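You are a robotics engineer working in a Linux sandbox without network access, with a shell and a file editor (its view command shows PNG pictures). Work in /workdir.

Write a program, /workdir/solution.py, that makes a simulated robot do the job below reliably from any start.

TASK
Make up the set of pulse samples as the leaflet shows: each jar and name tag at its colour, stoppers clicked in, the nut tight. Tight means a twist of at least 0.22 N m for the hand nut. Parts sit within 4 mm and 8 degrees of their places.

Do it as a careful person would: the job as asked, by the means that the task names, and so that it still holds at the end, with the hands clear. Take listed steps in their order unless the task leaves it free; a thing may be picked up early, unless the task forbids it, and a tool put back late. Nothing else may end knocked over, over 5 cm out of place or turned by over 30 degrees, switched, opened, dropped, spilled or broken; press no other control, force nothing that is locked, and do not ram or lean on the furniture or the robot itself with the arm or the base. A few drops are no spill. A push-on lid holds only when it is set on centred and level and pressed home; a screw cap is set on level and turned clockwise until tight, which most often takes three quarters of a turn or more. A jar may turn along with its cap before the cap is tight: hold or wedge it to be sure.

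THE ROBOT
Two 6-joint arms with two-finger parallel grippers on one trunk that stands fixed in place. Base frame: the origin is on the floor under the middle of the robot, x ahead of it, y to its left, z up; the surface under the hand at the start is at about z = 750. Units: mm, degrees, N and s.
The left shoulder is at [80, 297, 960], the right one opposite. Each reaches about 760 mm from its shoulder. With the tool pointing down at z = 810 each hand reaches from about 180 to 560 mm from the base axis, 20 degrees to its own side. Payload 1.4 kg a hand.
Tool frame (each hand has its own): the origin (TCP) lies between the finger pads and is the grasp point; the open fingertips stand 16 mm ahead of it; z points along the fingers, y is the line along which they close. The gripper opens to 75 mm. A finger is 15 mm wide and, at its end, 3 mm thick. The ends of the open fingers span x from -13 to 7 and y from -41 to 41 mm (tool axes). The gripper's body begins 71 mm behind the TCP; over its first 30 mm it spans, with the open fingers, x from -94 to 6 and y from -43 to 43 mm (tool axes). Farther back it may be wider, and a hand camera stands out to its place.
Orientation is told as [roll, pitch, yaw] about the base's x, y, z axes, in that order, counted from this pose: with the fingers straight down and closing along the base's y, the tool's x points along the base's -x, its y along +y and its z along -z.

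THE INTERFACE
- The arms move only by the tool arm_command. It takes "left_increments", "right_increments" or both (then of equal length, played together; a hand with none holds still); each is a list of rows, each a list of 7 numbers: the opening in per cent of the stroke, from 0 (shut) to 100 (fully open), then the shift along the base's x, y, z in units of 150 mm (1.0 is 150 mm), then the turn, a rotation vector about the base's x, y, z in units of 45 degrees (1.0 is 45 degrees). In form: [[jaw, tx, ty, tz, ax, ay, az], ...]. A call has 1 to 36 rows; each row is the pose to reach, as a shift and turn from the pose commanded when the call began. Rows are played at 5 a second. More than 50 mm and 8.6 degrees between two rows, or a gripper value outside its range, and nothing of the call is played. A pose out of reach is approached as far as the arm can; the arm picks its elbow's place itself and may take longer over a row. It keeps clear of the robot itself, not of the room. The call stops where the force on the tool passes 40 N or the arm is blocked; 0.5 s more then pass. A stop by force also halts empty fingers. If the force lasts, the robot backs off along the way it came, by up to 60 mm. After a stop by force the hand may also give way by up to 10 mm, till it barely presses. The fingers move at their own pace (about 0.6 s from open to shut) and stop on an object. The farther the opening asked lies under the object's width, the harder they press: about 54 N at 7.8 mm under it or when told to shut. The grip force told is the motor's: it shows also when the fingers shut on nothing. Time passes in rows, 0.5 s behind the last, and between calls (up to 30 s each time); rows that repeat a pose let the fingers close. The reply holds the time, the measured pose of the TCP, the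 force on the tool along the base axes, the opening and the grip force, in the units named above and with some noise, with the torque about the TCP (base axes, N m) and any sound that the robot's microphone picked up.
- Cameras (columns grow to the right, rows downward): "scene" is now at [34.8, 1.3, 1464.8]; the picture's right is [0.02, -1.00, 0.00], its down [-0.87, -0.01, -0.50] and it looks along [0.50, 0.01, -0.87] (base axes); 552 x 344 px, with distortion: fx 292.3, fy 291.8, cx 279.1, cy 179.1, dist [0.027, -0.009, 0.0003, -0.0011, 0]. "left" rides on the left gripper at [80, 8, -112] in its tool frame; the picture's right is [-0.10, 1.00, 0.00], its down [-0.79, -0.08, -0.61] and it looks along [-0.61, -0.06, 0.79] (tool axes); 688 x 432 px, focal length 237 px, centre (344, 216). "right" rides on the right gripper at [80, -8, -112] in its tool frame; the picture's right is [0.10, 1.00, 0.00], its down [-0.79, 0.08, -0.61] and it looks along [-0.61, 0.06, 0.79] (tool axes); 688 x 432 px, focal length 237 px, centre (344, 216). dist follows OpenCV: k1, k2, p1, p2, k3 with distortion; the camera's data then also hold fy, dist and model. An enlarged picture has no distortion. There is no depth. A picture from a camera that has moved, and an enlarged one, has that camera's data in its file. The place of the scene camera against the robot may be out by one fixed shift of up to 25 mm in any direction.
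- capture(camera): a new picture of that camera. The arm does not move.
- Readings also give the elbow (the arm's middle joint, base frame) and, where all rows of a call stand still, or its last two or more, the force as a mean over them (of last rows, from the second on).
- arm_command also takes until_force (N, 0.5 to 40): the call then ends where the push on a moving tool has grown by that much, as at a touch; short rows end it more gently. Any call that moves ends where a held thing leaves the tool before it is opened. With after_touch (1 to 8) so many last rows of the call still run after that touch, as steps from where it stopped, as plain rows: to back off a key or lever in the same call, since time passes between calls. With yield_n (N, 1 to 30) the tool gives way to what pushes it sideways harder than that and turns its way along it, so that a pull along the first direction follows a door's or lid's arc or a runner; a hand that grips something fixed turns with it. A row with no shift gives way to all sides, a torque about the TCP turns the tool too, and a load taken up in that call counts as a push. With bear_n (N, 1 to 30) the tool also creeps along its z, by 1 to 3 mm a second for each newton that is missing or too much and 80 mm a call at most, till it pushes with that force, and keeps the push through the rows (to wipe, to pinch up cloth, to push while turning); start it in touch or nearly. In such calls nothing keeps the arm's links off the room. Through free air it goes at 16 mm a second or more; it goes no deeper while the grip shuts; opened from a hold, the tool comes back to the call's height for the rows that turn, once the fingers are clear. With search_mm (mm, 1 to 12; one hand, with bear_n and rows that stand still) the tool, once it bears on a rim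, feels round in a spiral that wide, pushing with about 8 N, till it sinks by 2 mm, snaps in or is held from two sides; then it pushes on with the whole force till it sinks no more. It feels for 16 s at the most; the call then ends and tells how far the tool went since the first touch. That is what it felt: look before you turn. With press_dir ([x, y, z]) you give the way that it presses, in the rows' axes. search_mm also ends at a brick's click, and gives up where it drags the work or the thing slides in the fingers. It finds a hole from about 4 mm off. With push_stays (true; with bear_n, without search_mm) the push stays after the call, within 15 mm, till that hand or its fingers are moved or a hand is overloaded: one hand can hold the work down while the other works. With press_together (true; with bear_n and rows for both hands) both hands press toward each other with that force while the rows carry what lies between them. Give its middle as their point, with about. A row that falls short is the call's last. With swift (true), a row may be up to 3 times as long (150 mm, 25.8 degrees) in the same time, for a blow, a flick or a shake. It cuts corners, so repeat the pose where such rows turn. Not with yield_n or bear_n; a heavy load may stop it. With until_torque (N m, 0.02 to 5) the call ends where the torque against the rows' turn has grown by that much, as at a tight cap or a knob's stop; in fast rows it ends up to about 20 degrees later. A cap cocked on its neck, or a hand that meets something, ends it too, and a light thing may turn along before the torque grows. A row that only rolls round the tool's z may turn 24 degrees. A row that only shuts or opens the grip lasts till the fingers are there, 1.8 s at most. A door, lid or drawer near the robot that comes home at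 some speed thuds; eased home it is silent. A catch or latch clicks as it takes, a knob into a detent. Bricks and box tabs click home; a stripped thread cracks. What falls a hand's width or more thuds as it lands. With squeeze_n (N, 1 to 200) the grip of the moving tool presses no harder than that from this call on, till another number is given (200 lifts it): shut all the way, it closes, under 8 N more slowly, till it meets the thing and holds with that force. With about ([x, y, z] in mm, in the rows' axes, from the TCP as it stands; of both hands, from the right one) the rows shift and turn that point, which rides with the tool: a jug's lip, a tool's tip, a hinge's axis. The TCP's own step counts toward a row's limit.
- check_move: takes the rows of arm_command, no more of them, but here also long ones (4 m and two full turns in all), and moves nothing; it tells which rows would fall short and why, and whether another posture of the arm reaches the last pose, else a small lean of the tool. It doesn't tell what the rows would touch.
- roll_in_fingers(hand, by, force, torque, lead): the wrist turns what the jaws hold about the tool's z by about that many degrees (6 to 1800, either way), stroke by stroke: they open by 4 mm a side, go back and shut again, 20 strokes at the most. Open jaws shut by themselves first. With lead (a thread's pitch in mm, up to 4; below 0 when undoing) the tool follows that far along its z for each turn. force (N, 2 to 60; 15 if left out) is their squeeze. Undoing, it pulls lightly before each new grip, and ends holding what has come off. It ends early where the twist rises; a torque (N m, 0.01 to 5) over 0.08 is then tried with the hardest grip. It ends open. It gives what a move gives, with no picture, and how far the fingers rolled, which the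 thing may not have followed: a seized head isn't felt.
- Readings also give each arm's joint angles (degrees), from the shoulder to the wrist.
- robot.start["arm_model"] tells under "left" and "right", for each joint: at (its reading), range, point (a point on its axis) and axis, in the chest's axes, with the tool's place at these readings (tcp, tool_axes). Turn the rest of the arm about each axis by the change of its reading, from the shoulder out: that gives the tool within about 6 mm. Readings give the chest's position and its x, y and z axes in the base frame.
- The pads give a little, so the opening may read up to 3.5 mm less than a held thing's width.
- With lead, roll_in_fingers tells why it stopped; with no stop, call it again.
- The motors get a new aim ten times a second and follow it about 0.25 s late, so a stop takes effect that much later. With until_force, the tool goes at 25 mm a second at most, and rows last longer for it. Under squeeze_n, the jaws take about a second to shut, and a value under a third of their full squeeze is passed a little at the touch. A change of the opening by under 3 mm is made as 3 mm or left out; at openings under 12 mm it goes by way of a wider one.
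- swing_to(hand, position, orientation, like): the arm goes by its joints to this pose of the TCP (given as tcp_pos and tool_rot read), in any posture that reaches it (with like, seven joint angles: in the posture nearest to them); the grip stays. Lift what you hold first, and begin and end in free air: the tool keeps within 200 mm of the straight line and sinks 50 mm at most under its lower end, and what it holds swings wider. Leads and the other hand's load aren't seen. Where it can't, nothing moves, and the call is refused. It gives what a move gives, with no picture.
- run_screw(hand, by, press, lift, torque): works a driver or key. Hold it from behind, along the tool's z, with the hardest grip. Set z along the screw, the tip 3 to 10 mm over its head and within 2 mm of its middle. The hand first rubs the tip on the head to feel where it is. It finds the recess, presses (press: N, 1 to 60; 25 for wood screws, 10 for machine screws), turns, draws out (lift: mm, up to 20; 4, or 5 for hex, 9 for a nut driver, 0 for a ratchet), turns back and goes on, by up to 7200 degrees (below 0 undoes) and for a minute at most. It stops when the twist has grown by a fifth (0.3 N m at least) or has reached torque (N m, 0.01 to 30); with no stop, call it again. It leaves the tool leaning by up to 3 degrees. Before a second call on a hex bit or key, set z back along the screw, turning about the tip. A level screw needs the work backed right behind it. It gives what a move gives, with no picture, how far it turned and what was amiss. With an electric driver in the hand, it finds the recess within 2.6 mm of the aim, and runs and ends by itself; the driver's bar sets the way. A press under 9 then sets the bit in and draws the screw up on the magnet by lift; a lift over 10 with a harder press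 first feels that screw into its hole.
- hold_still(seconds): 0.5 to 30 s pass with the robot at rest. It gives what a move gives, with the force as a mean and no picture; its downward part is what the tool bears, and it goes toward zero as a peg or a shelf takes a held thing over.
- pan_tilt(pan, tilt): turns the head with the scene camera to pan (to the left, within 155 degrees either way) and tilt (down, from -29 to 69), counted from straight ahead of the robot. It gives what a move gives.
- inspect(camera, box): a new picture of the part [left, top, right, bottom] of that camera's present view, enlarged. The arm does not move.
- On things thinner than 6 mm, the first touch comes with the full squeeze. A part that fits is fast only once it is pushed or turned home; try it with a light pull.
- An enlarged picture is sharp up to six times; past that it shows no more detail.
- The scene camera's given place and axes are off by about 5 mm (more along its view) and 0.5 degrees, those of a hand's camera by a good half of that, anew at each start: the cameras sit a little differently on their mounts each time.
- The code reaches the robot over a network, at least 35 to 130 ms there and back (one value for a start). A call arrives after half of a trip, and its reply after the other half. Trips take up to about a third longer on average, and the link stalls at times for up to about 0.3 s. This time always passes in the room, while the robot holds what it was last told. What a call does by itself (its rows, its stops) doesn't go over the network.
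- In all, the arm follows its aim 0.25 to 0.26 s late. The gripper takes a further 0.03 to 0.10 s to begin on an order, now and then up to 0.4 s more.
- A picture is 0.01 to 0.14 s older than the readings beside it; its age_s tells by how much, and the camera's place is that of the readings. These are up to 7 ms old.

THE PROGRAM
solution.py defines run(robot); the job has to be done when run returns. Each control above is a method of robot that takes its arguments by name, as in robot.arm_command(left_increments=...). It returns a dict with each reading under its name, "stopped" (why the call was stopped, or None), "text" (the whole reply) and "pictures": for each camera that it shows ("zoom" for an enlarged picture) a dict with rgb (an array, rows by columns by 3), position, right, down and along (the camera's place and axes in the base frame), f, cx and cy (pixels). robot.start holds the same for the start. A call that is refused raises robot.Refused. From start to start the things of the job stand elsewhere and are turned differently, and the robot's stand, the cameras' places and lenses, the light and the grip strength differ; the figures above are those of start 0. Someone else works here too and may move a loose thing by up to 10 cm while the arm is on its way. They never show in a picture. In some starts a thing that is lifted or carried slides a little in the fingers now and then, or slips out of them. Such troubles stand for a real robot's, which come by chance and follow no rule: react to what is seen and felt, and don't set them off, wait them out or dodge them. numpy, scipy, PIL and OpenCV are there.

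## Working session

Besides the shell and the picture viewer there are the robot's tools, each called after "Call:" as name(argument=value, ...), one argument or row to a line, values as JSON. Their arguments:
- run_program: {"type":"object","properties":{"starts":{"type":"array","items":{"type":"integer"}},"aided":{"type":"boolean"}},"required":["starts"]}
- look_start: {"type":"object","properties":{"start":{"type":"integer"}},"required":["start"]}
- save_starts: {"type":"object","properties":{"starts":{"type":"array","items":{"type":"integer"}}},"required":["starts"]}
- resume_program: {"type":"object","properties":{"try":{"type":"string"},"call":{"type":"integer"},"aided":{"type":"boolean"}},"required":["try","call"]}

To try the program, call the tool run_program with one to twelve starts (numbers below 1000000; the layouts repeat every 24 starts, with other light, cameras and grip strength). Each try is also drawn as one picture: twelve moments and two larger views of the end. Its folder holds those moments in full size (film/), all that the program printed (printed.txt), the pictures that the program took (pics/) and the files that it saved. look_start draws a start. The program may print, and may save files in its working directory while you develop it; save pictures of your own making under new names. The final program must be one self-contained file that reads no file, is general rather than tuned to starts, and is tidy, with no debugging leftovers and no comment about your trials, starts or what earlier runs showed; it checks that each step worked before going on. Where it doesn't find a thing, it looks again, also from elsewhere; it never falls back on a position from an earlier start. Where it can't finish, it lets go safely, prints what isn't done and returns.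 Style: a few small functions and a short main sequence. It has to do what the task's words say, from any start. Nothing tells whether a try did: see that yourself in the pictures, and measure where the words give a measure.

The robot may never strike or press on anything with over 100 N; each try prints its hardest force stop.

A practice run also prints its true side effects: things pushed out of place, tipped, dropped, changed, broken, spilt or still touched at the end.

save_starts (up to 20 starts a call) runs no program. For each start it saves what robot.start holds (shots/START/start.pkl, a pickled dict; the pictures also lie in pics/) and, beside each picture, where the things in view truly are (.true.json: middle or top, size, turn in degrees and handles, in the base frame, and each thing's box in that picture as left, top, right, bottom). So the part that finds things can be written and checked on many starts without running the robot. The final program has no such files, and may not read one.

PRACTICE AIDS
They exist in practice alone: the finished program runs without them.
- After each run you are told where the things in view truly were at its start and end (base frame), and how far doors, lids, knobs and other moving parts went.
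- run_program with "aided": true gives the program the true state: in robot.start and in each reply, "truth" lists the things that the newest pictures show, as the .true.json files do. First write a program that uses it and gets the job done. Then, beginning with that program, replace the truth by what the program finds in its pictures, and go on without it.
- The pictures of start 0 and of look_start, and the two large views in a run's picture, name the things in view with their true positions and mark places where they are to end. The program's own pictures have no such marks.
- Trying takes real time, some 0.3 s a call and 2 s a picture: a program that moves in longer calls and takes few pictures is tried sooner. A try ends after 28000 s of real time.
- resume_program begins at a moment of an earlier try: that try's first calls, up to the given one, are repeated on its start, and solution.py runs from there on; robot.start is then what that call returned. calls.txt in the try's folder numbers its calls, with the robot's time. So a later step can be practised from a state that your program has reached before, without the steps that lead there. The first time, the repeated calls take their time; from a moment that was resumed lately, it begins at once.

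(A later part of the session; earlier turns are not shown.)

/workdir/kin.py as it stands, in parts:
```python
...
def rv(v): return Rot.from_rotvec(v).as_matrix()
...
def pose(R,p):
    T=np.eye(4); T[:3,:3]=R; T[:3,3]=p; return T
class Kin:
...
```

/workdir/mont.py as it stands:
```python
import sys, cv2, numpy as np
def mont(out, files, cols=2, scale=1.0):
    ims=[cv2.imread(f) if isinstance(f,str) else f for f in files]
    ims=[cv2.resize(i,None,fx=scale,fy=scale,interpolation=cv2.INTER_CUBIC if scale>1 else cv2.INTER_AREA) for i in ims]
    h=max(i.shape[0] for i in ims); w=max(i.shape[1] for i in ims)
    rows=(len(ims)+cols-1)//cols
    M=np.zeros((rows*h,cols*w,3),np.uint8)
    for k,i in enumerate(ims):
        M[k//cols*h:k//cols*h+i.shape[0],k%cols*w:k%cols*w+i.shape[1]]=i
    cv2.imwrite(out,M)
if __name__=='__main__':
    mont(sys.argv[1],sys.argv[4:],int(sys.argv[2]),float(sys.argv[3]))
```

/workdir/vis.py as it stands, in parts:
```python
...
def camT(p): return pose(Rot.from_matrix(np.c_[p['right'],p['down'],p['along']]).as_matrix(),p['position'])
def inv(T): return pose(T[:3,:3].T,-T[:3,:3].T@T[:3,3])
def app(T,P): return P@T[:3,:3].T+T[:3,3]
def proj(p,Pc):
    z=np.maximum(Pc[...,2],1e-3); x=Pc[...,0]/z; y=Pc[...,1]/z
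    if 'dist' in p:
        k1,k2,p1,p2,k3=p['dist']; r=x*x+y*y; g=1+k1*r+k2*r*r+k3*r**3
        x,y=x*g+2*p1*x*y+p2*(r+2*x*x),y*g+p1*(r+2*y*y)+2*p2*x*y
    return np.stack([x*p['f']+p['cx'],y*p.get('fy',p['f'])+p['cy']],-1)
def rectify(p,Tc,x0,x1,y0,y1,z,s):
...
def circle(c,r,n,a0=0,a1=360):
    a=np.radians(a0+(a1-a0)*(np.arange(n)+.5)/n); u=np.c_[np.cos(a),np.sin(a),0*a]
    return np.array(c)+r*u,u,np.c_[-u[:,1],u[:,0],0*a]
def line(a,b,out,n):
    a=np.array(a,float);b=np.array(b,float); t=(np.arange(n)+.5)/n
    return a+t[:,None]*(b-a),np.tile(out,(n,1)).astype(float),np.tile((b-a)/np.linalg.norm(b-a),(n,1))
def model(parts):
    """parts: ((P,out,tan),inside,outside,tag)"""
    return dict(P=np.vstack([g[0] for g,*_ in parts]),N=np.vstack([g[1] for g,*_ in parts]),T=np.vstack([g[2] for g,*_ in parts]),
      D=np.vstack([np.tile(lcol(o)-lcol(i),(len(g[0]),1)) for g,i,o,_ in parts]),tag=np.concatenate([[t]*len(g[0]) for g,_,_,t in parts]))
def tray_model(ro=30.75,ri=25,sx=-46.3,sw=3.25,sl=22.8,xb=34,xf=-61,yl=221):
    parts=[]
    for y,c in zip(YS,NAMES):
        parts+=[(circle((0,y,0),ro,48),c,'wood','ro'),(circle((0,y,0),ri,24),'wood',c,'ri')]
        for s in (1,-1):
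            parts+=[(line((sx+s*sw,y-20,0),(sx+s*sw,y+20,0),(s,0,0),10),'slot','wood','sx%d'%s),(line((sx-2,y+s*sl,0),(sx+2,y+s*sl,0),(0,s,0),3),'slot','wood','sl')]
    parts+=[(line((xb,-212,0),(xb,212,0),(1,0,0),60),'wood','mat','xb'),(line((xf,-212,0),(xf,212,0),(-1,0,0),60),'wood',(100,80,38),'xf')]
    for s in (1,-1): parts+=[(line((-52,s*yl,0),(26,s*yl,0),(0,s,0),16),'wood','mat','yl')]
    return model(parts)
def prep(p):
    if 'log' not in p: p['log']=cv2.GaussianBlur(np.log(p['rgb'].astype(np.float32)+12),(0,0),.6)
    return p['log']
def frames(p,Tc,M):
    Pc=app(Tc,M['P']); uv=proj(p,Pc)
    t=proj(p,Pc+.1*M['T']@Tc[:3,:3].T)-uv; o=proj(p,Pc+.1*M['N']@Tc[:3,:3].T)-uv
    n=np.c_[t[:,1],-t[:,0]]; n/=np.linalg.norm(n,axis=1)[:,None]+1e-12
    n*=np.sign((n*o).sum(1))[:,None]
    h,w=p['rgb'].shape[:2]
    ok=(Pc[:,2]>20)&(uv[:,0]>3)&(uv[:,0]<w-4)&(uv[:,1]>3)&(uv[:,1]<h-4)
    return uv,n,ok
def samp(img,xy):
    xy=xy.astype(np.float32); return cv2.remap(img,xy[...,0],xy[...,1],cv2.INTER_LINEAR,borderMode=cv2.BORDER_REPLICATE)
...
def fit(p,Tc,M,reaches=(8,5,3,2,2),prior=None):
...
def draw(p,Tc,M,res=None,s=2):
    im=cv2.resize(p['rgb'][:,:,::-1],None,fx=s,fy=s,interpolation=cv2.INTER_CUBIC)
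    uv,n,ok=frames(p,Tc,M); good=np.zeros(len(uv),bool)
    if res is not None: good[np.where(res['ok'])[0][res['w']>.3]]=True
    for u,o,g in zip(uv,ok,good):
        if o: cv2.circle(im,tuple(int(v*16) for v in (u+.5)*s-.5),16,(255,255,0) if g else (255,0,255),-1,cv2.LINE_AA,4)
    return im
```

View /workdir/tmp/a.png

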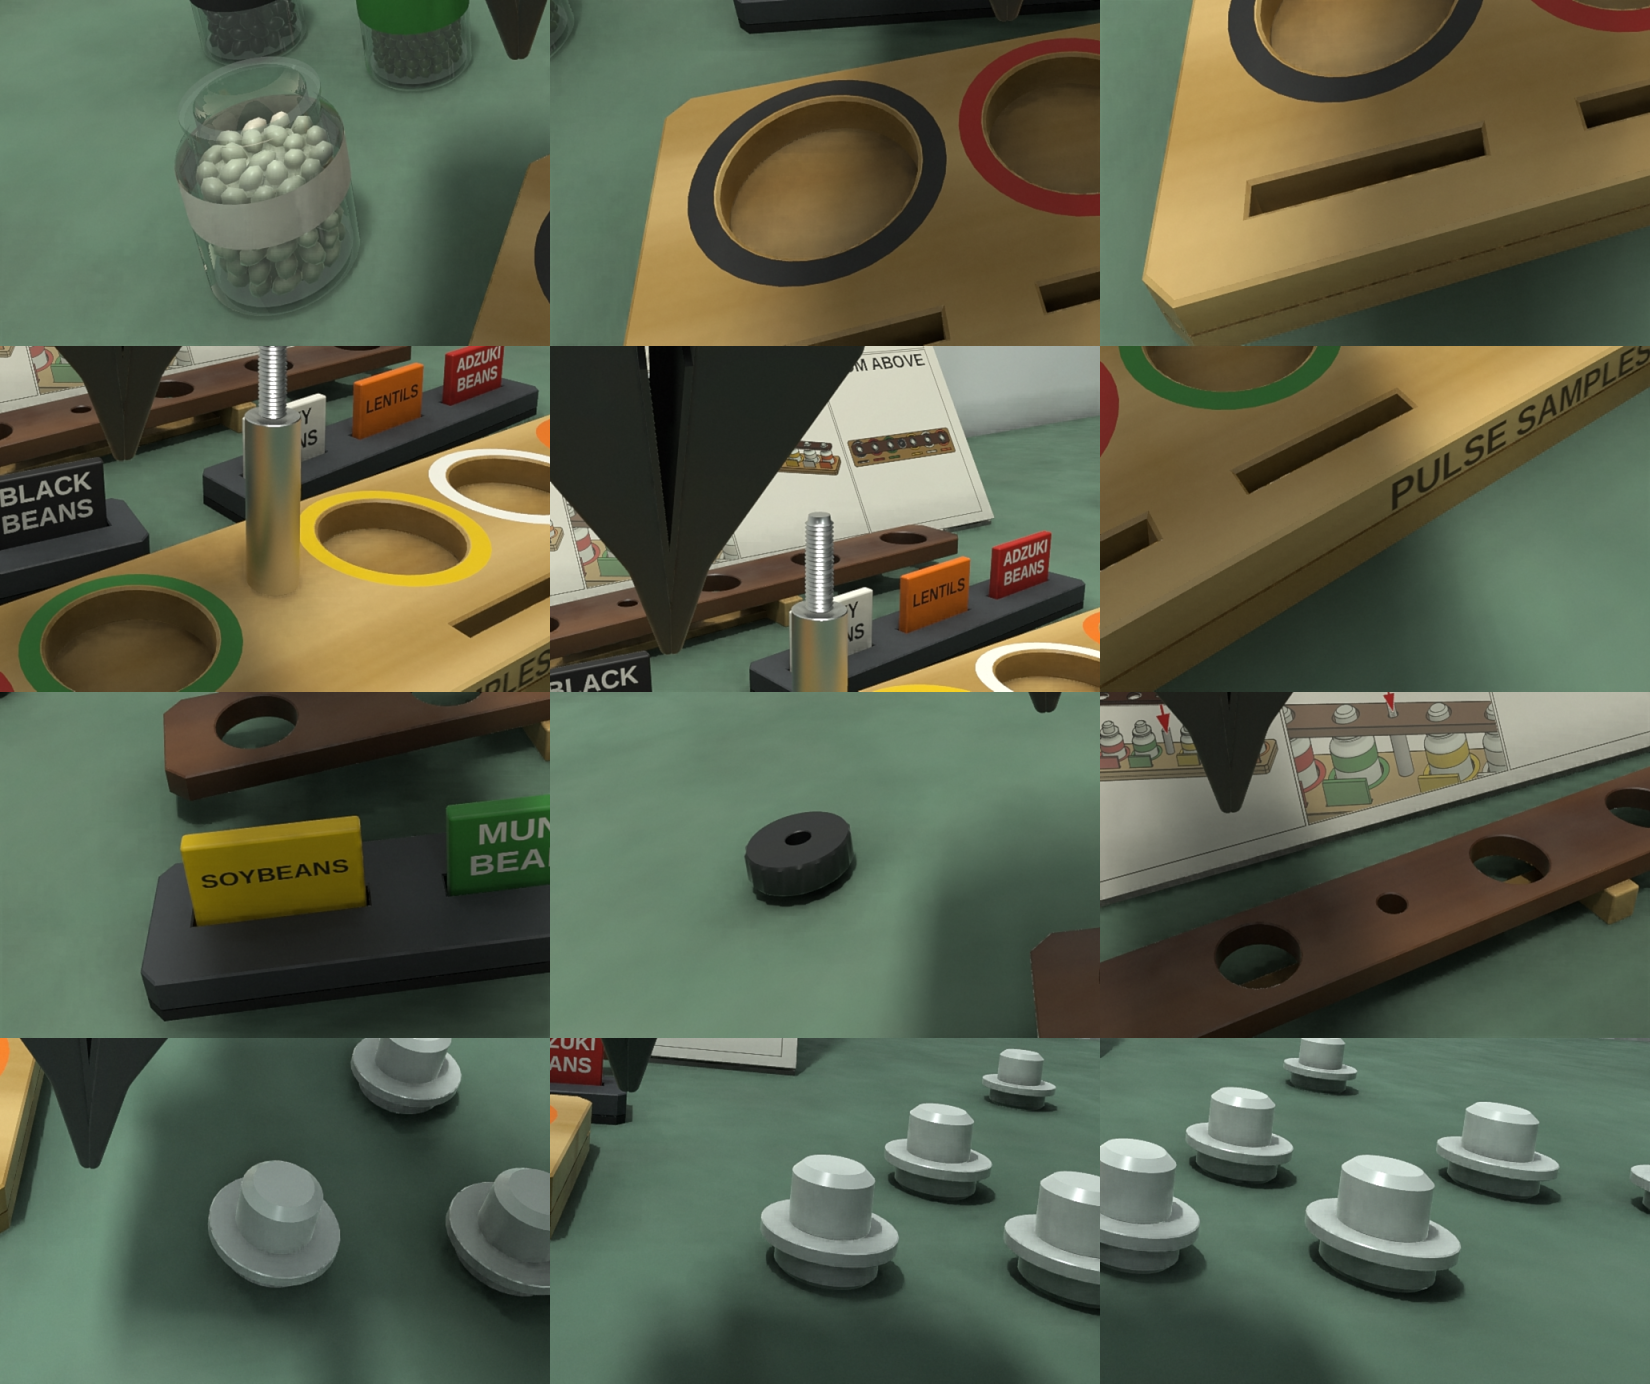

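View /workdir/tmp/b.png

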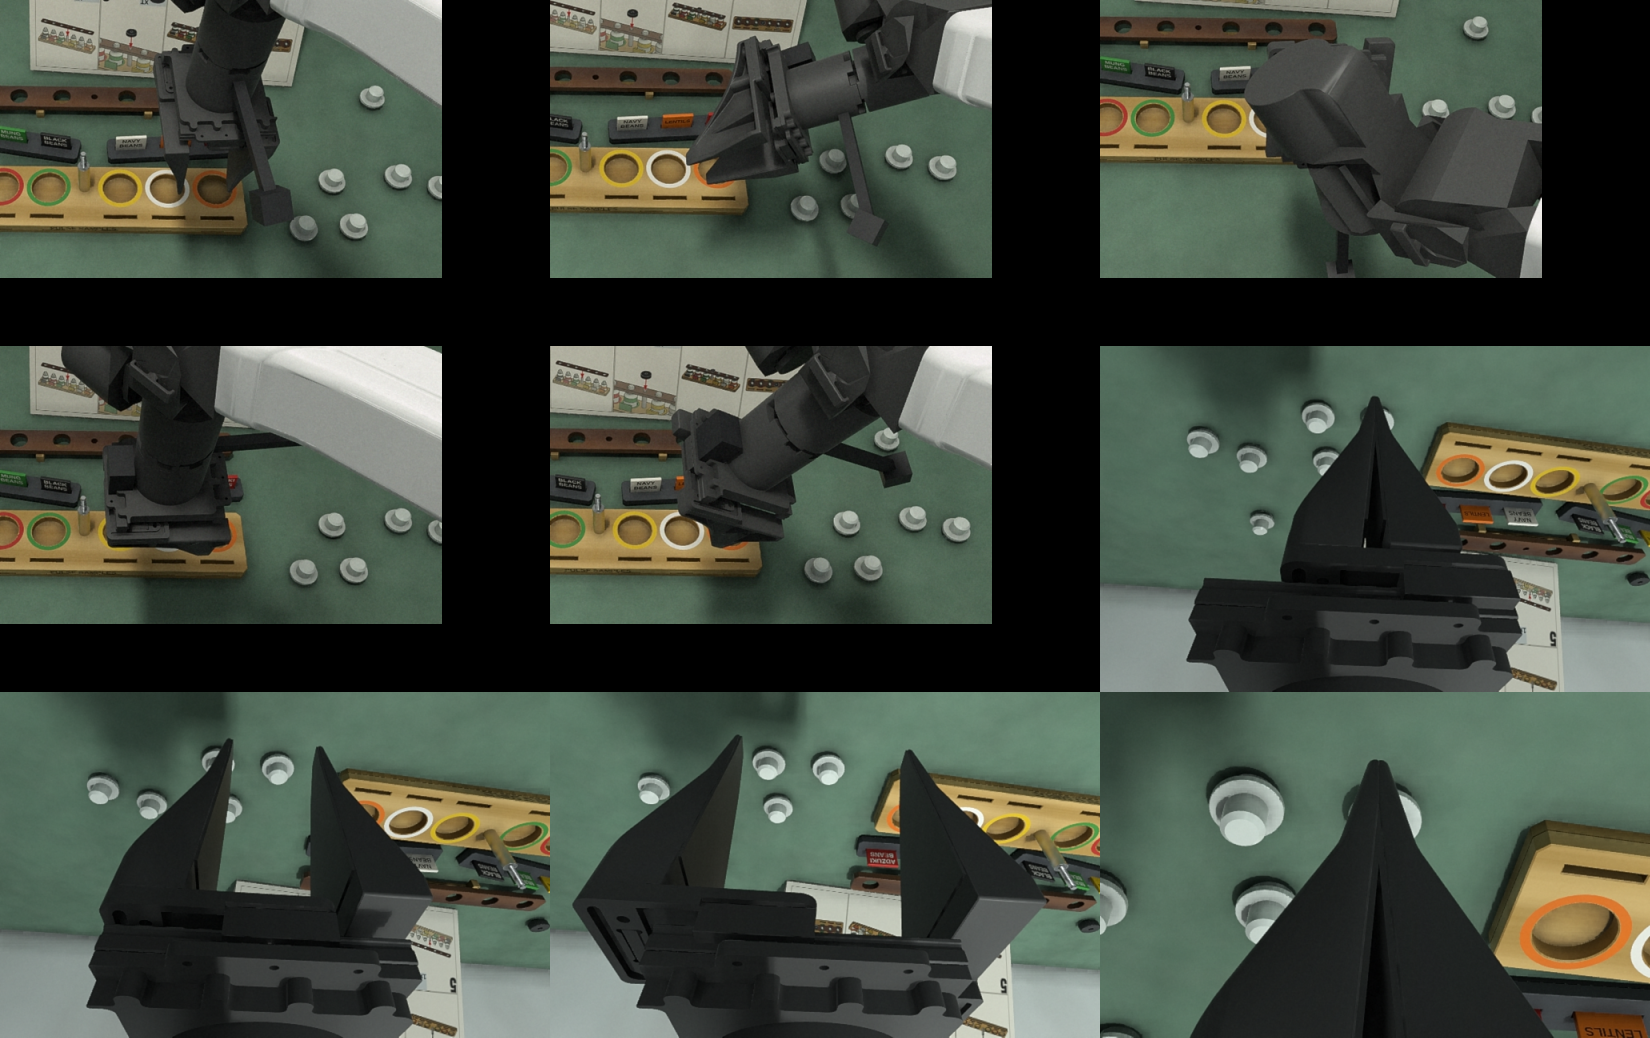

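```bash
cd /workdir; cat > tmp/t3.py <<'EOF'
import pickle,time,sys; sys.path.insert(0,'.')
from vis import *
from mont import mont
np.set_printoptions(precision=2,suppress=True,linewidth=200)
log,grip,own,st=pickle.load(open('runs/008_start0/log.pkl','rb'))
log6,pics,_=pickle.load(open('runs/006_start0/log.pkl','rb')); fits=pickle.load(open('tmp/fits.pkl','rb'))
W=pose(np.eye(3),[457,29,768])
V=[[l[3],f[0]] for l,f in zip(log6,fits)]
Z=[[log[i][3][j],log[i][2]] for i,j in ((1,1),(2,0),(2,1),(2,2),(3,0),(3,2),(9,0),(9,1))]+[[p,inv(camT(p))@W] for p in pics[:3]]
g=dict(ro=30.75,ri=25,sx=-46.3,sw=3.25,sl=22.8,xb=34,xf=-61,yl=221)
for name,S in (('wide',V),('zoom',Z)):
  for it in range(7):
    M=tray_model(**g); tags=sorted(set(M['tag'])); HH=0;bb=0
    for v in S:
        p=v[0]; v[1],res=fit(p,v[1],M,(3,2,2) if it or name=='wide' else (12,8,4,3))
        ok=res['ok']; Pc=app(v[1],M['P'][ok]); u=proj(p,Pc); nn=res['n']; r=((res['tgt']-u)*nn).sum(1); w=res['w']
        a=np.c_[nn*p['f'],-((u-[p['cx'],p['cy']])*nn).sum(1)]/Pc[:,2:]; A=np.c_[a,np.cross(Pc,a)]
        gN=(a*(M['N'][ok]@v[1][:3,:3].T)).sum(1); B=gN[:,None]*(M['tag'][ok][:,None]==np.array(tags))
        Hpp=A.T@(A*w[:,None]); Hpg=A.T@(B*w[:,None]); Kk=Hpg.T@np.linalg.inv(Hpp)
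        HH=HH+B.T@(B*w[:,None])-Kk@Hpg; bb=bb+B.T@(r*w)-Kk@(A.T@(r*w))
    d=dict(zip(tags,np.linalg.solve(HH+np.eye(len(tags)),bb)))
    for k in ('ro','ri','sl','xb','yl'): g[k]+=d[k]
    g['xf']-=d['xf']; g['sx']+=(d['sx1']-d['sx-1'])/2; g['sw']+=(d['sx1']+d['sx-1'])/2
  print(name,{k:round(float(v),2) for k,v in g.items()})
M=tray_model(**g)
mont('tmp/a.png',[draw(Z[k][0],Z[k][1],M,s=1.2)[::-1,::-1] for k in (1,2)],2,1)
pickle.dump([z[1] for z in Z],open('tmp/Z.pkl','wb'))
# finger tips across starts
for s in range(0,24,3):
    st=pickle.load(open(f'shots/{s}/start.pkl','rb'))
    print(s,[ (round(st['pictures'][h]['f'],1),st['pictures'][h]['rgb'].shape[:2],(inv(Kin(st,h).T0)@camT(st['pictures'][h]))[:3,3]) for h in ('left','right')],round(st['pictures']['scene']['f']),st['pictures']['scene']['position'],st['pictures']['scene']['rgb'].shape[:2],st['head pan, tilt'],st['left_width'])
EOF
python3 tmp/t3.py
```

```text
wide {'ro': 30.74, 'ri': 25.35, 'sx': -46.28, 'sw': 3.08, 'sl': 22.83, 'xb': 35.02, 'xf': -61.22, 'yl': 221.8}
zoom {'ro': 30.89, 'ri': 25.04, 'sx': -46.65, 'sw': 2.98, 'sl': 22.72, 'xb': 34.6, 'xf': -61.58, 'yl': 221.69}
0 [(237.1, (432, 688), array([  79.51,    7.55, -110.84])), (237.1, (432, 688), array([  80.5 ,   -7.72, -112.46]))] 292 [  34.8    1.3 1464.8] (344, 552) [0.9, 60.0] 75.0
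3 [(237.1, (432, 688), array([  80.41,    7.99, -110.93])), (237.1, (432, 688), array([  79.47,   -7.54, -112.49]))] 291 [  36.     4.1 1466. ] (344, 552) [2.8, 59.2] 75.0
6 [(237.1, (432, 688), array([  80.66,    8.01, -111.23])), (237.1, (432, 688), array([  79.77,   -8.12, -112.4 ]))] 268 [  36.     5.1 1465.9] (344, 552) [3.6, 59.2] 75.0
9 [(237.1, (432, 688), array([  80.5 ,    8.19, -110.42])), (237.1, (432, 688), array([  79.31,   -8.35, -112.54]))] 236 [  43.6    1.4 1473.4] (344, 552) [0.9, 54.2] 74.9
12 [(237.1, (432, 688), array([  79.6 ,    8.2 , -110.67])), (237.1, (432, 688), array([  81.  ,   -8.58, -112.91]))] 285 [  33.3   -5.8 1463.7] (344, 552) [-4.2, 60.9] 75.0
15 [(237.1, (432, 688), array([  80.82,    7.95, -110.86])), (237.1, (432, 688), array([  79.43,   -8.23, -112.4 ]))] 296 [  32.5   17.  1464.4] (344, 552) [12.3, 60.3] 75.0
18 [(237.1, (432, 688), array([  79.72,    8.14, -111.04])), (237.1, (432, 688), array([  80.46,   -8.  , -112.43]))] 282 [  31.9   -4.6 1462.3] (344, 552) [-3.4, 61.8] 75.0
21 [(237.1, (432, 688), array([  80.73,    8.4 , -110.56])), (237.1, (432, 688), array([  80.08,   -8.71, -112.58]))] 270 [  35.8   -2.8 1465.7] (344, 552) [-1.9, 59.4] 75.0
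```

View /workdir/tmp/a.png

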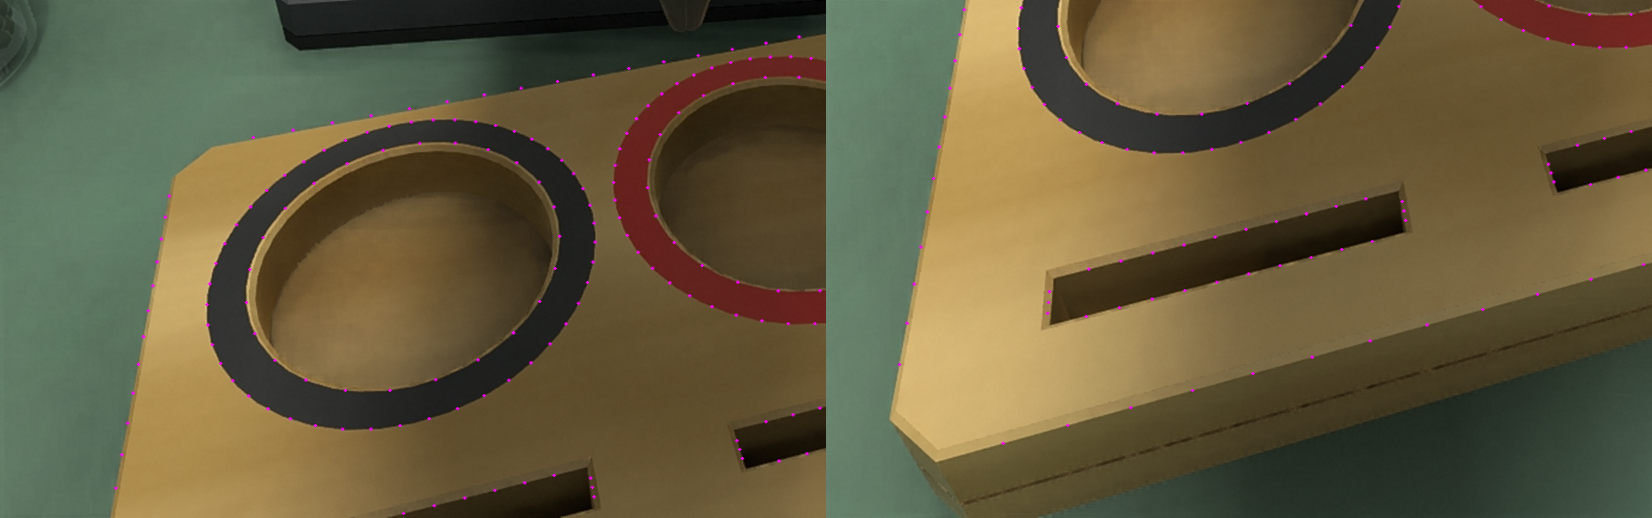

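```bash
cd /workdir; python3 - <<'EOF'
s=open('vis.py').read()
s=s.replace("ro=30.75,ri=25,sx=-46.3,sw=3.25,sl=22.8,xb=34,xf=-61,yl=221","ro=31,ri=25,sx=-46,sw=3.1,sl=22.8,xb=35,xf=-61,yl=222")
s=s.replace("y-20,0),(sx+s*sw,y+20,0)","y-20,-.8),(sx+s*sw,y+20,-.8)").replace("y+s*sl,0),(sx+2,y+s*sl,0)","y+s*sl,-.8),(sx+2,y+s*sl,-.8)").replace("(xf,-212,0),(xf,212,0)","(xf,-212,-1),(xf,212,-1)").replace("(-52,s*yl,0),(26,s*yl,0)","(-52,s*yl,-1),(26,s*yl,-1)").replace("(xb,-212,0),(xb,212,0)","(xb,-212,-1),(xb,212,-1)")
s=s.replace("x*p['f']+p['cx'],y*p.get('fy',p['f'])+p['cy']","x*p['f']+p['cx']-.5,y*p.get('fy',p['f'])+p['cy']-.5")
open('vis.py','w').write(s)
EOF
python3 tmp/t3.py | head -2; python3 tmp/t1.py >/dev/null; python3 tmp/t2.py | grep -A9 "^\['tau', 'sg'\]" | head -10
cat > tmp/t4.py <<'EOF'
import pickle,time,sys; sys.path.insert(0,'.')
from vis import *
from mont import mont
np.set_printoptions(precision=2,suppress=True,linewidth=200)
log,grip,own,st=pickle.load(open('runs/008_start0/log.pkl','rb'))
M=tray_model()
for i,l in enumerate(log):
    if i in (5,6): continue
    T,res=fit(l[1],l[2],M,(3,2,2)); log[i]=(l[0],l[1],T,l[3])
for (i,j),Tz in zip(((1,1),(2,0),(2,1),(2,2),(3,0),(3,2),(9,0),(9,1)),pickle.load(open('tmp/Z.pkl','rb'))):
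    P=np.array([-20,[211-29,182,182,116,0,50,-116,-116][[(1,1),(2,0),(2,1),(2,2),(3,0),(3,2),(9,0),(9,1)].index((i,j))],0.]); z=log[i][3][j]
    print(i,j,(proj(z,app(Tz,P))-proj(z,app(log[i][2],P)))*237/z['f'],app(Tz,P)[2]-app(log[i][2],P)[2])
def side(p,T,c,z0,z1,w,s=10):
    """vertical plane through c facing the camera (tray frame)"""
    cam=inv(T)[:3,3]; d=np.r_[(cam-c)[:2],0]; d/=np.linalg.norm(d); u=np.cross([0,0,1],d)
    Z,U=np.meshgrid(np.arange(z1,z0,-1/s),np.arange(-w,w,1/s),indexing='ij')
    uv=proj(p,app(T,np.r_[c[:2],0]+U[...,None]*u+Z[...,None]*np.array([0,0,1.]))).astype(np.float32)
    im=cv2.remap(p['rgb'][:,:,::-1].copy(),uv[...,0],uv[...,1],cv2.INTER_CUBIC)
    for z in range(int(np.ceil(z0/5))*5,z1,5): cv2.line(im,(0,int((z1-z)*s)),(10,int((z1-z)*s)),(0,0,255)); cv2.putText(im,str(z),(12,int((z1-z)*s)+4),0,.4,(0,0,255))
    for x in range(-w+w%5,w,5): cv2.line(im,(int((x+w)*s),0),(int((x+w)*s),10),(0,0,255)); cv2.putText(im,str(x),(int((x+w)*s)-8,22),0,.35,(0,0,255))
    return im
pickle.dump(log,open('tmp/log8.pkl','wb'))
a=np.maximum(side(log[3][3][0],log[3][2],np.array([0,0,0.]),-10,100,20,7),side(log[3][3][1],log[3][2],np.array([0,0,0.]),-10,100,20,7))
mont('tmp/a.png',[a,side(log[9][3][2],log[9][2],np.array([0,0,0.]),-10,100,20,7)],2,1)
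EOF
python3 tmp/t4.py
```

```text
wide {'ro': 30.79, 'ri': 25.4, 'sx': -46.04, 'sw': 3.1, 'sl': 22.79, 'xb': 35.77, 'xf': -60.98, 'yl': 222.35}
zoom {'ro': 30.9, 'ri': 25.04, 'sx': -46.15, 'sw': 2.97, 'sl': 22.57, 'xb': 35.32, 'xf': -61.03, 'yl': 222.08}
['tau', 'sg'] rms [1.1  0.55 0.5  0.1  0.21 0.05] [0.3  0.39 0.57 0.08 0.1  0.07]
 W [ 0.75 14.22 -1.21 -0.04  0.73  2.29]
[[-3.51  0.29 -1.05  2.61 -3.4   0.2 ]
 [-1.92  2.48 -1.33 -0.17  0.06  0.12]
 [-0.    0.04  0.23  0.28  1.08  0.13]
 [-0.14 -0.07 -0.03 -0.04 -0.07 -0.09]
 [ 2.23  0.22  0.38 -2.8   0.47 -3.23]
 [ 0.06  0.21 -4.15  0.05 -0.03 -0.07]
 [-0.    0.04 -0.15  0.6   0.97 -0.09]
 [-0.16 -0.02 -0.01 -0.08 -0.06 -0.08]]
1 1 [0.09 0.08] -0.42404898269342084
2 0 [-0.07  0.15] 0.05467918814593986
2 1 [-0.09  0.21] 0.09880419109774152
2 2 [-0.03  0.19] 0.15057584455942674
3 0 [0.06 0.  ] 0.21467626877577572
3 2 [0.07 0.1 ] 0.414881633052687
9 0 [ 0.07 -0.03] -0.21657437596408613
9 1 [ 0.06 -0.03] -0.08796829795815597
```

View /workdir/tmp/a.png

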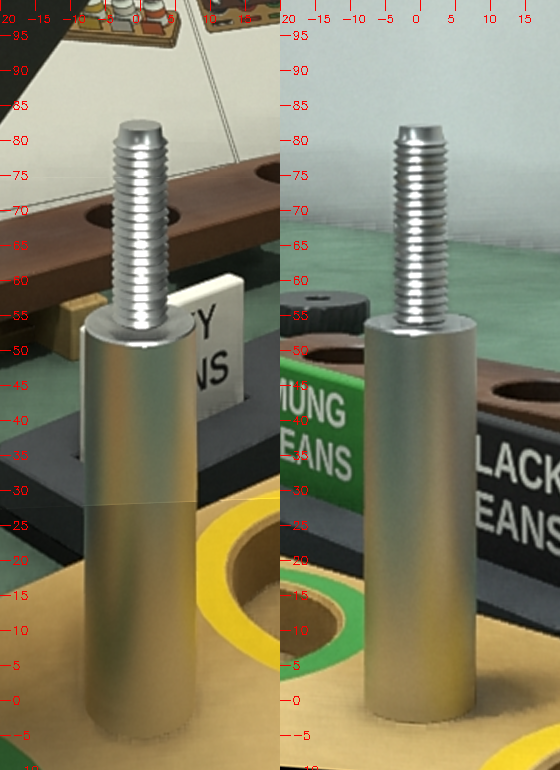

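```bash
cd /workdir; python3 - <<'EOF'
s=open('vis.py').read()
s=s.replace("ro=31,ri=25,sx=-46,sw=3.1,sl=22.8,xb=35,xf=-61,yl=222","ro=30.85,ri=25.2,sx=-46.05,sw=3.05,sl=22.7,xb=34.3,xf=-61,yl=221.3")
s=s.replace("(-52,s*yl,-1),(26,s*yl,-1)","(-52,s*yl,0),(26,s*yl,0)").replace("(xb,-212,-1),(xb,212,-1)","(xb,-212,0),(xb,212,0)")
open('vis.py','w').write(s)
EOF
python3 tmp/t3.py | head -2; python3 tmp/t1.py >/dev/null; python3 tmp/t2.py | grep -A9 "^\['tau', 'sg'\]" | head -10; python3 tmp/t4.py >/dev/null
cat > tmp/t5.py <<'EOF'
import pickle,time,sys; sys.path.insert(0,'.')
from vis import *
from mont import mont
from scipy.optimize import least_squares
np.set_printoptions(precision=2,suppress=True,linewidth=200)
log=pickle.load(open('tmp/log8.pkl','rb'))
def edges(p,T,c,items):
    cam=inv(T)[:3,3]-c; az=np.degrees(np.arctan2(cam[1],cam[0])); d=np.hypot(*cam[:2]); parts=[]
    for it in items:
        if it[0]=='c':
            _,r,z,a0,a1=it
            parts.append((circle(c+[0,0,z],r,24,az+a0,az+a1),'black','white',''))
        else:
            _,r,z0,z1=it
            for s in (1,-1):
                a=np.radians(az)+s*np.arccos(r/d); u=np.array([np.cos(a),np.sin(a),0])
                parts.append((line(c+r*u+[0,0,z0],c+r*u+[0,0,z1],u,8),'black','white',''))
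    return model(parts)
def gs(p,uv,n,reach):
    t=np.arange(-reach-1,reach+1.1,.5); L=samp(cv2.GaussianBlur(prep(p),(0,0),.8),uv[:,None]+t[None,:,None]*n[:,None])
    s=np.linalg.norm(L[:,4:]-L[:,:-4],axis=2); tt=t[2:-2]; k=np.argmax(s*(1-.4*(tt/reach)**2),1); return tt[k]
def pfit(views,fn,x0,reaches=(12,8,5,3,3,2),show=None):
    x=np.array(x0,float)
    for reach in reaches:
        obs=[]
        for k,(p,T) in enumerate(views):
            M=fn(x,p,T,k); uv,n,ok=frames(p,T,M); obs.append((uv+gs(p,uv,n,reach)[:,None]*n,n,ok))
        def res(y): return np.concatenate([((t-proj(p,app(T,fn(y,p,T,k)['P'])))*n).sum(1)[ok] for k,((p,T),(t,n,ok)) in enumerate(zip(views,obs))]+[(y-x)*.3])
        x=least_squares(res,x,loss='cauchy',f_scale=reach/4).x
    return x,[draw(p,T,fn(x,p,T,k),s=1.2)[::-1,::-1] for k,(p,T) in enumerate(views)]
def backp(p,T,u,z):
    d=np.array([(u[0]-p['cx'])/p['f'],(u[1]-p['cy'])/p['f'],1]); C=inv(T); d=C[:3,:3]@d; return C[:3,3]+d*(z-C[2,3])/d[2]
def mp(x,y): return (687-x/.8,431-y/.8)
if __name__=='__main__':
    V=[(log[i][3][j],log[i][2]) for i,j in ((7,0),(8,0),(8,1))]
    cs=[backp(*V[0],mp(281,1185-1038),12),backp(*V[1],mp(833-550,1167-1038),12),backp(*V[2],mp(1387-1100,1167-1038),12)]
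    print(cs)
    def st(x,p,T,k):
        c=x[9+3*k:12+3*k]
        it=[('c',x[0],30,0,360),('c',x[1],x[2],-70,70),('s',x[1],16,25),('c',x[1],x[3],-70,70),('c',18.4,x[3],80,120),('c',18.4,x[3],-120,-80),('c',18.5,x[4],-70,70)]
        if k: it+=[('c',18.5,x[8],-70,70),('s',x[5],2,4),('c',x[6],x[7],-60,60)]
        return edges(p,T,c,it)
    x,ims=pfit(V,st,[8,10.5,27.5,13,10,14.5,14,1,12.5]+list(np.ravel([c-[0,0,30] for c in cs]))); print('stopper',x)
    V=[(log[i][3][j],log[i][2]) for i,j in ((0,0),(1,0))]
    c=backp(*V[0],mp(250,98),44); print(c)
    def jar(x,p,T,k):
        c=x[7:10]
        return edges(p,T,c,[('c',x[0],x[1],-80,80),('c',x[0],x[2],-80,80),('s',x[0],x[1]+1,x[2]-1),('c',x[3],62,0,360),('c',x[4],62,0,360),('c',x[5],x[6],-80,80)])
    x,im2=pfit(V,jar,[22.5,27,42,17.5,14.5,21,0]+list(c-[0,0,62]),(8,5,3,3,2)); print('jar',x)
    mont('tmp/a.png',ims[:2]+im2,2,1)
EOF
python3 tmp/t5.py
```

```text
wide {'ro': 30.78, 'ri': 25.39, 'sx': -46.02, 'sw': 3.1, 'sl': 22.79, 'xb': 35.08, 'xf': -60.96, 'yl': 221.65}
zoom {'ro': 30.9, 'ri': 25.04, 'sx': -46.14, 'sw': 2.97, 'sl': 22.58, 'xb': 34.59, 'xf': -61.03, 'yl': 221.68}
['tau', 'sg'] rms [0.45 0.37 0.46 0.07 0.1  0.06] [0.33 0.37 0.65 0.09 0.1  0.07]
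 W [ 0.01 13.54 -0.4  -0.04  0.68  2.22]
[[-3.41  0.02 -0.78  2.59 -3.42  0.19]
 [-1.9   2.61 -1.28 -0.14  0.05  0.12]
 [ 0.    0.05  0.21  0.27  1.18  0.07]
 [-0.13 -0.08 -0.03 -0.03 -0.06 -0.08]
 [ 2.21 -0.28  0.46 -2.8   0.44 -3.21]
 [ 0.05  0.19 -4.14  0.04 -0.02 -0.07]
 [-0.    0.06 -0.11  0.56  1.08 -0.04]
 [-0.15 -0.01  0.01 -0.06 -0.05 -0.1 ]]
[array([ -58.38, -298.82,   12.  ]), array([ -64.32, -298.65,   12.  ]), array([ -59.43, -365.69,   12.  ])]
stopper [   8.24   10.78   26.98   12.81    9.15   14.12   14.81   -0.69   12.58  -56.07 -299.82  -19.56  -56.75 -300.32  -19.48  -52.67 -369.42  -19.45]
[-10.16 287.7   44.  ]
jar [ 21.85  26.25  40.49  17.66  14.09  20.43   2.08 -12.62 285.67 -14.78]/workdir/tmp/t5.py:16: RuntimeWarning: invalid value encountered in arccos
  a=np.radians(az)+s*np.arccos(r/d); u=np.array([np.cos(a),np.sin(a),0])
```

View /workdir/tmp/a.png

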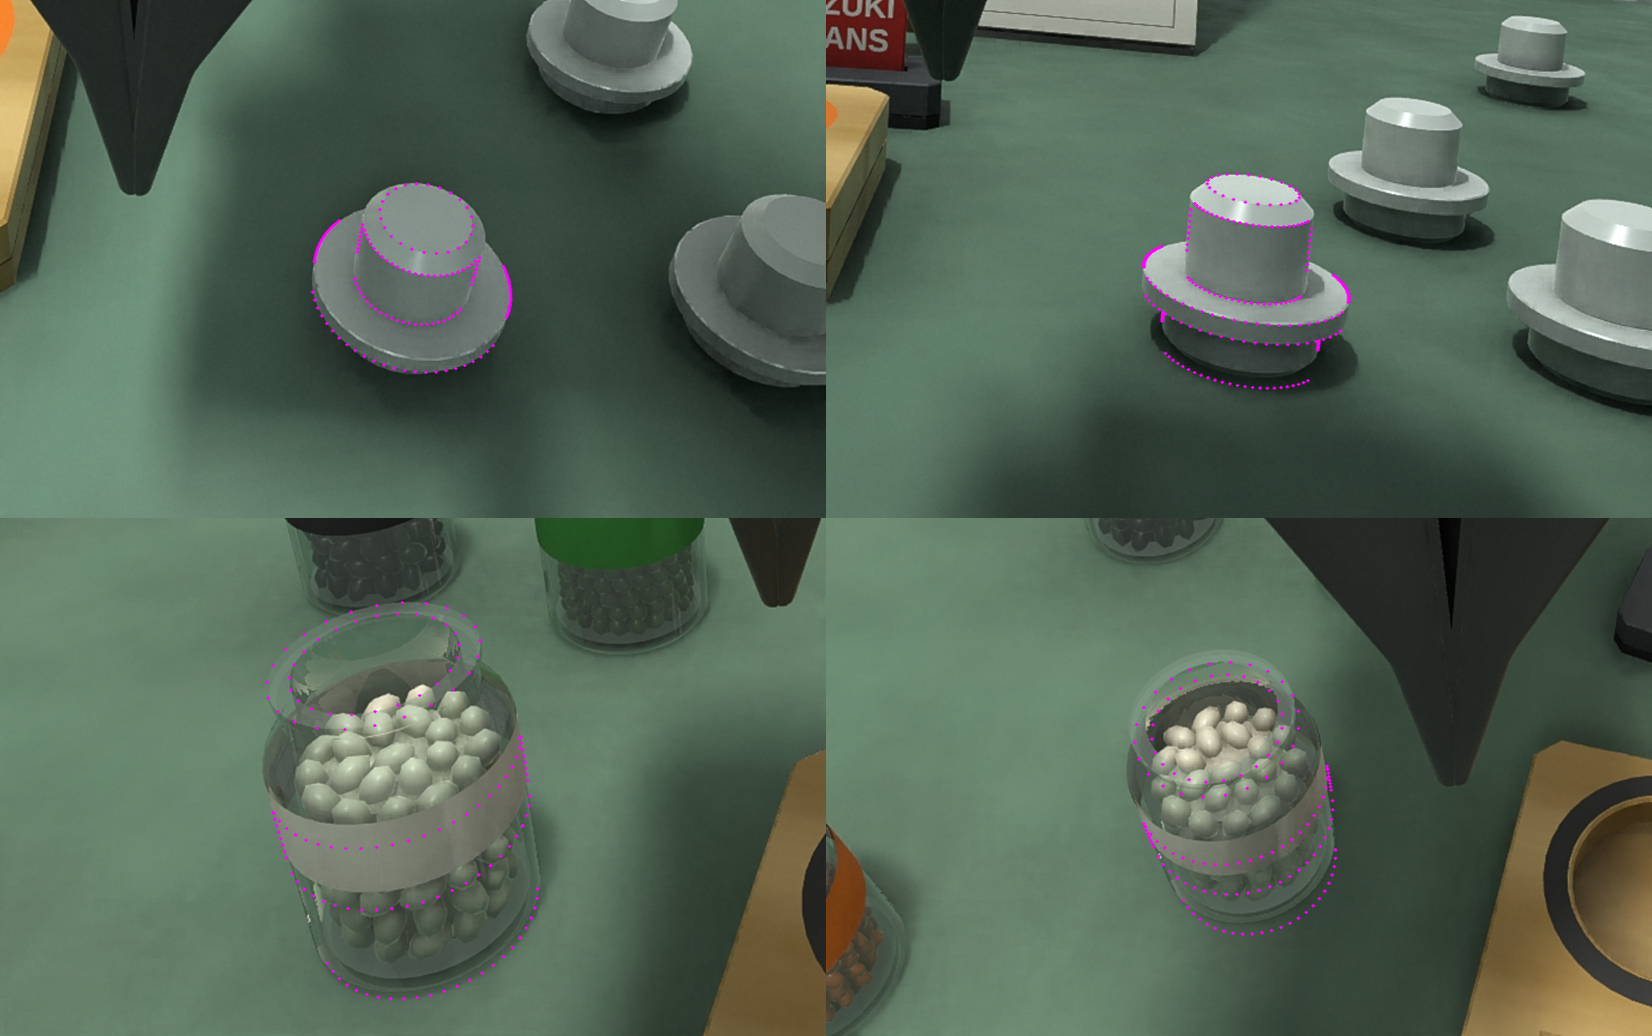

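```bash
cd /workdir; cat > tmp/t6.py <<'EOF'
import pickle,time,sys; sys.path.insert(0,'.')
from vis import *
np.set_printoptions(precision=2,suppress=True,linewidth=200)
log=pickle.load(open('tmp/log8.pkl','rb'))
log6,pics,_=pickle.load(open('runs/006_start0/log.pkl','rb')); fits=pickle.load(open('tmp/fits.pkl','rb'))
V=[[l[3],f[0]] for l,f in zip(log6,fits)]
Z=[[log[i][3][j],log[i][2]] for i,j in ((1,1),(2,0),(2,1),(2,2),(3,0),(3,2),(9,0),(9,1))]
for name,S in (('wide',V),('zoom',Z),('all',V+Z)):
  M=tray_model(); tags=sorted(set(M['tag'])); tot=np.zeros(2*len(tags))
  for it in range(8):
    HH=0;bb=0
    for v in S:
        p=v[0]; v[1],res=fit(p,v[1],M,(3,2,2))
        ok=res['ok']; Pc=app(v[1],M['P'][ok]); u=proj(p,Pc); nn=res['n']; r=((res['tgt']-u)*nn).sum(1); w=res['w']
        a=np.c_[nn*p['f'],-((u-[p['cx'],p['cy']])*nn).sum(1)]/Pc[:,2:]; A=np.c_[a,np.cross(Pc,a)]
        sel=(M['tag'][ok][:,None]==np.array(tags))
        B=np.c_[(a*(M['N'][ok]@v[1][:3,:3].T)).sum(1)[:,None]*sel,(a@v[1][:3,2])[:,None]*sel*(np.array(tags)!='ro')]
        Hpp=A.T@(A*w[:,None]); Hpg=A.T@(B*w[:,None]); Kk=Hpg.T@np.linalg.inv(Hpp)
        HH=HH+B.T@(B*w[:,None])-Kk@Hpg; bb=bb+B.T@(r*w)-Kk@(A.T@(r*w))
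    d=np.linalg.solve(HH+np.eye(2*len(tags)),bb); tot+=d
    for k,t in enumerate(tags): s=M['tag']==t; M['P'][s]+=M['N'][s]*d[k]+[0,0,d[k+len(tags)]]
  print(name,{str(t):(round(tot[k],2).item(),round(tot[k+len(tags)],2).item()) for k,t in enumerate(tags)})
EOF
python3 tmp/t6.py
cat > tmp/t7.py <<'EOF'
import sys; sys.path.insert(0,'tmp')
from t5 import *
V=[(log[i][3][j],log[i][2]) for i,j in ((0,0),(1,0))]
cs=[backp(*V[0],mp(250,98),42.5),backp(*V[1],(687-(1213-826)/1.2,431-(718-518)/1.2),42.5)]; print(cs)
def jar(x,p,T,k):
    c=x[7+3*k:10+3*k]
    return edges(p,T,c,[('c',x[0],x[1],-80,80),('c',x[0],x[2],-80,80),('c',x[0],x[2],80,130),('c',x[0],x[2],-130,-80),('s',x[0],x[1]+1,x[2]-1),('c',x[3],62,90,270),('c',x[4],62,90,270),('c',x[5],0,-60,60)])
x,im2=pfit(V,jar,[22.5,31,46,17.5,14.5,21,0]+list(np.ravel([c-[0,0,62] for c in cs])),(8,5,3,3,2)); print('jar',x)
V=[(log[5][3][0],log[5][2])]
c=backp(*V[0],mp(798-550,838-692),-6); print(c)
def nut(x,p,T,k):
    return edges(p,T,np.r_[x[:2],-19.5],[('c',x[2],x[3],0,360),('c',x[4],x[3],0,360),('c',x[2],0,-70,70)])
x,im3=pfit(V,nut,[c[0],c[1],16,13,4],(8,5,3,3,2)); print('nut',x)
V=[(log[6][3][0],log[6][2])]
c=backp(*V[0],mp(1392-1100,903-692),4.5); print(c)
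def bar(x,p,T,k):
    M=model([(circle((0,y,0),r,24),'black','white','') for y,r in ((0,x[4]),(50,x[5]),(-50,x[5]))]+[(line((s*x[6],-70,0),(s*x[6],70,0),(s,0,0),20),'black','white','') for s in (1,-1)])
    A=pose(rv([0,0,x[3]/100]),x[:3]); M['P']=app(A,M['P']); return M
x,im4=pfit(V,bar,[*c,0,4.5,12.5,20],(12,8,5,3,3,2)); print('bar',x)
mont('tmp/a.png',im2+im3+im4,2,1)
EOF
python3 tmp/t7.py 2>/dev/null
```

```text
wide {'ri': (0.2, 0.27), 'ro': (-0.06, 0.0), 'sl': (0.1, 0.11), 'sx-1': (0.33, 0.56), 'sx1': (0.22, -0.23), 'xb': (1.84, -1.3), 'xf': (-0.05, 0.03), 'yl': (1.0, -0.86)}
zoom {'ri': (-0.19, 0.05), 'ro': (0.04, 0.0), 'sl': (-0.15, -0.2), 'sx-1': (0.16, 0.25), 'sx1': (-0.04, -0.2), 'xb': (0.08, 0.12), 'xf': (0.06, 0.03), 'yl': (0.87, -1.36)}
all {'ri': (0.16, 0.27), 'ro': (-0.04, 0.0), 'sl': (0.09, 0.03), 'sx-1': (0.3, 0.44), 'sx1': (0.15, -0.26), 'xb': (1.21, -0.45), 'xf': (0.0, 0.07), 'yl': (0.86, -0.78)}
[array([ -8.46, 289.04,  42.5 ]), array([ -7.98, 289.08,  42.5 ])]
jar [ 22.54  29.33  45.21  18.21  14.54  20.97  -0.    -8.08 289.19 -18.69  -7.61 289.57 -18.17]
[230.93 274.42  -6.  ]
nut [230.48 274.4   15.96  14.08   3.96]
[145.91  -6.77   4.5 ]
bar [153.16 -11.94  -3.66   0.06   4.87  13.36  19.78]
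```

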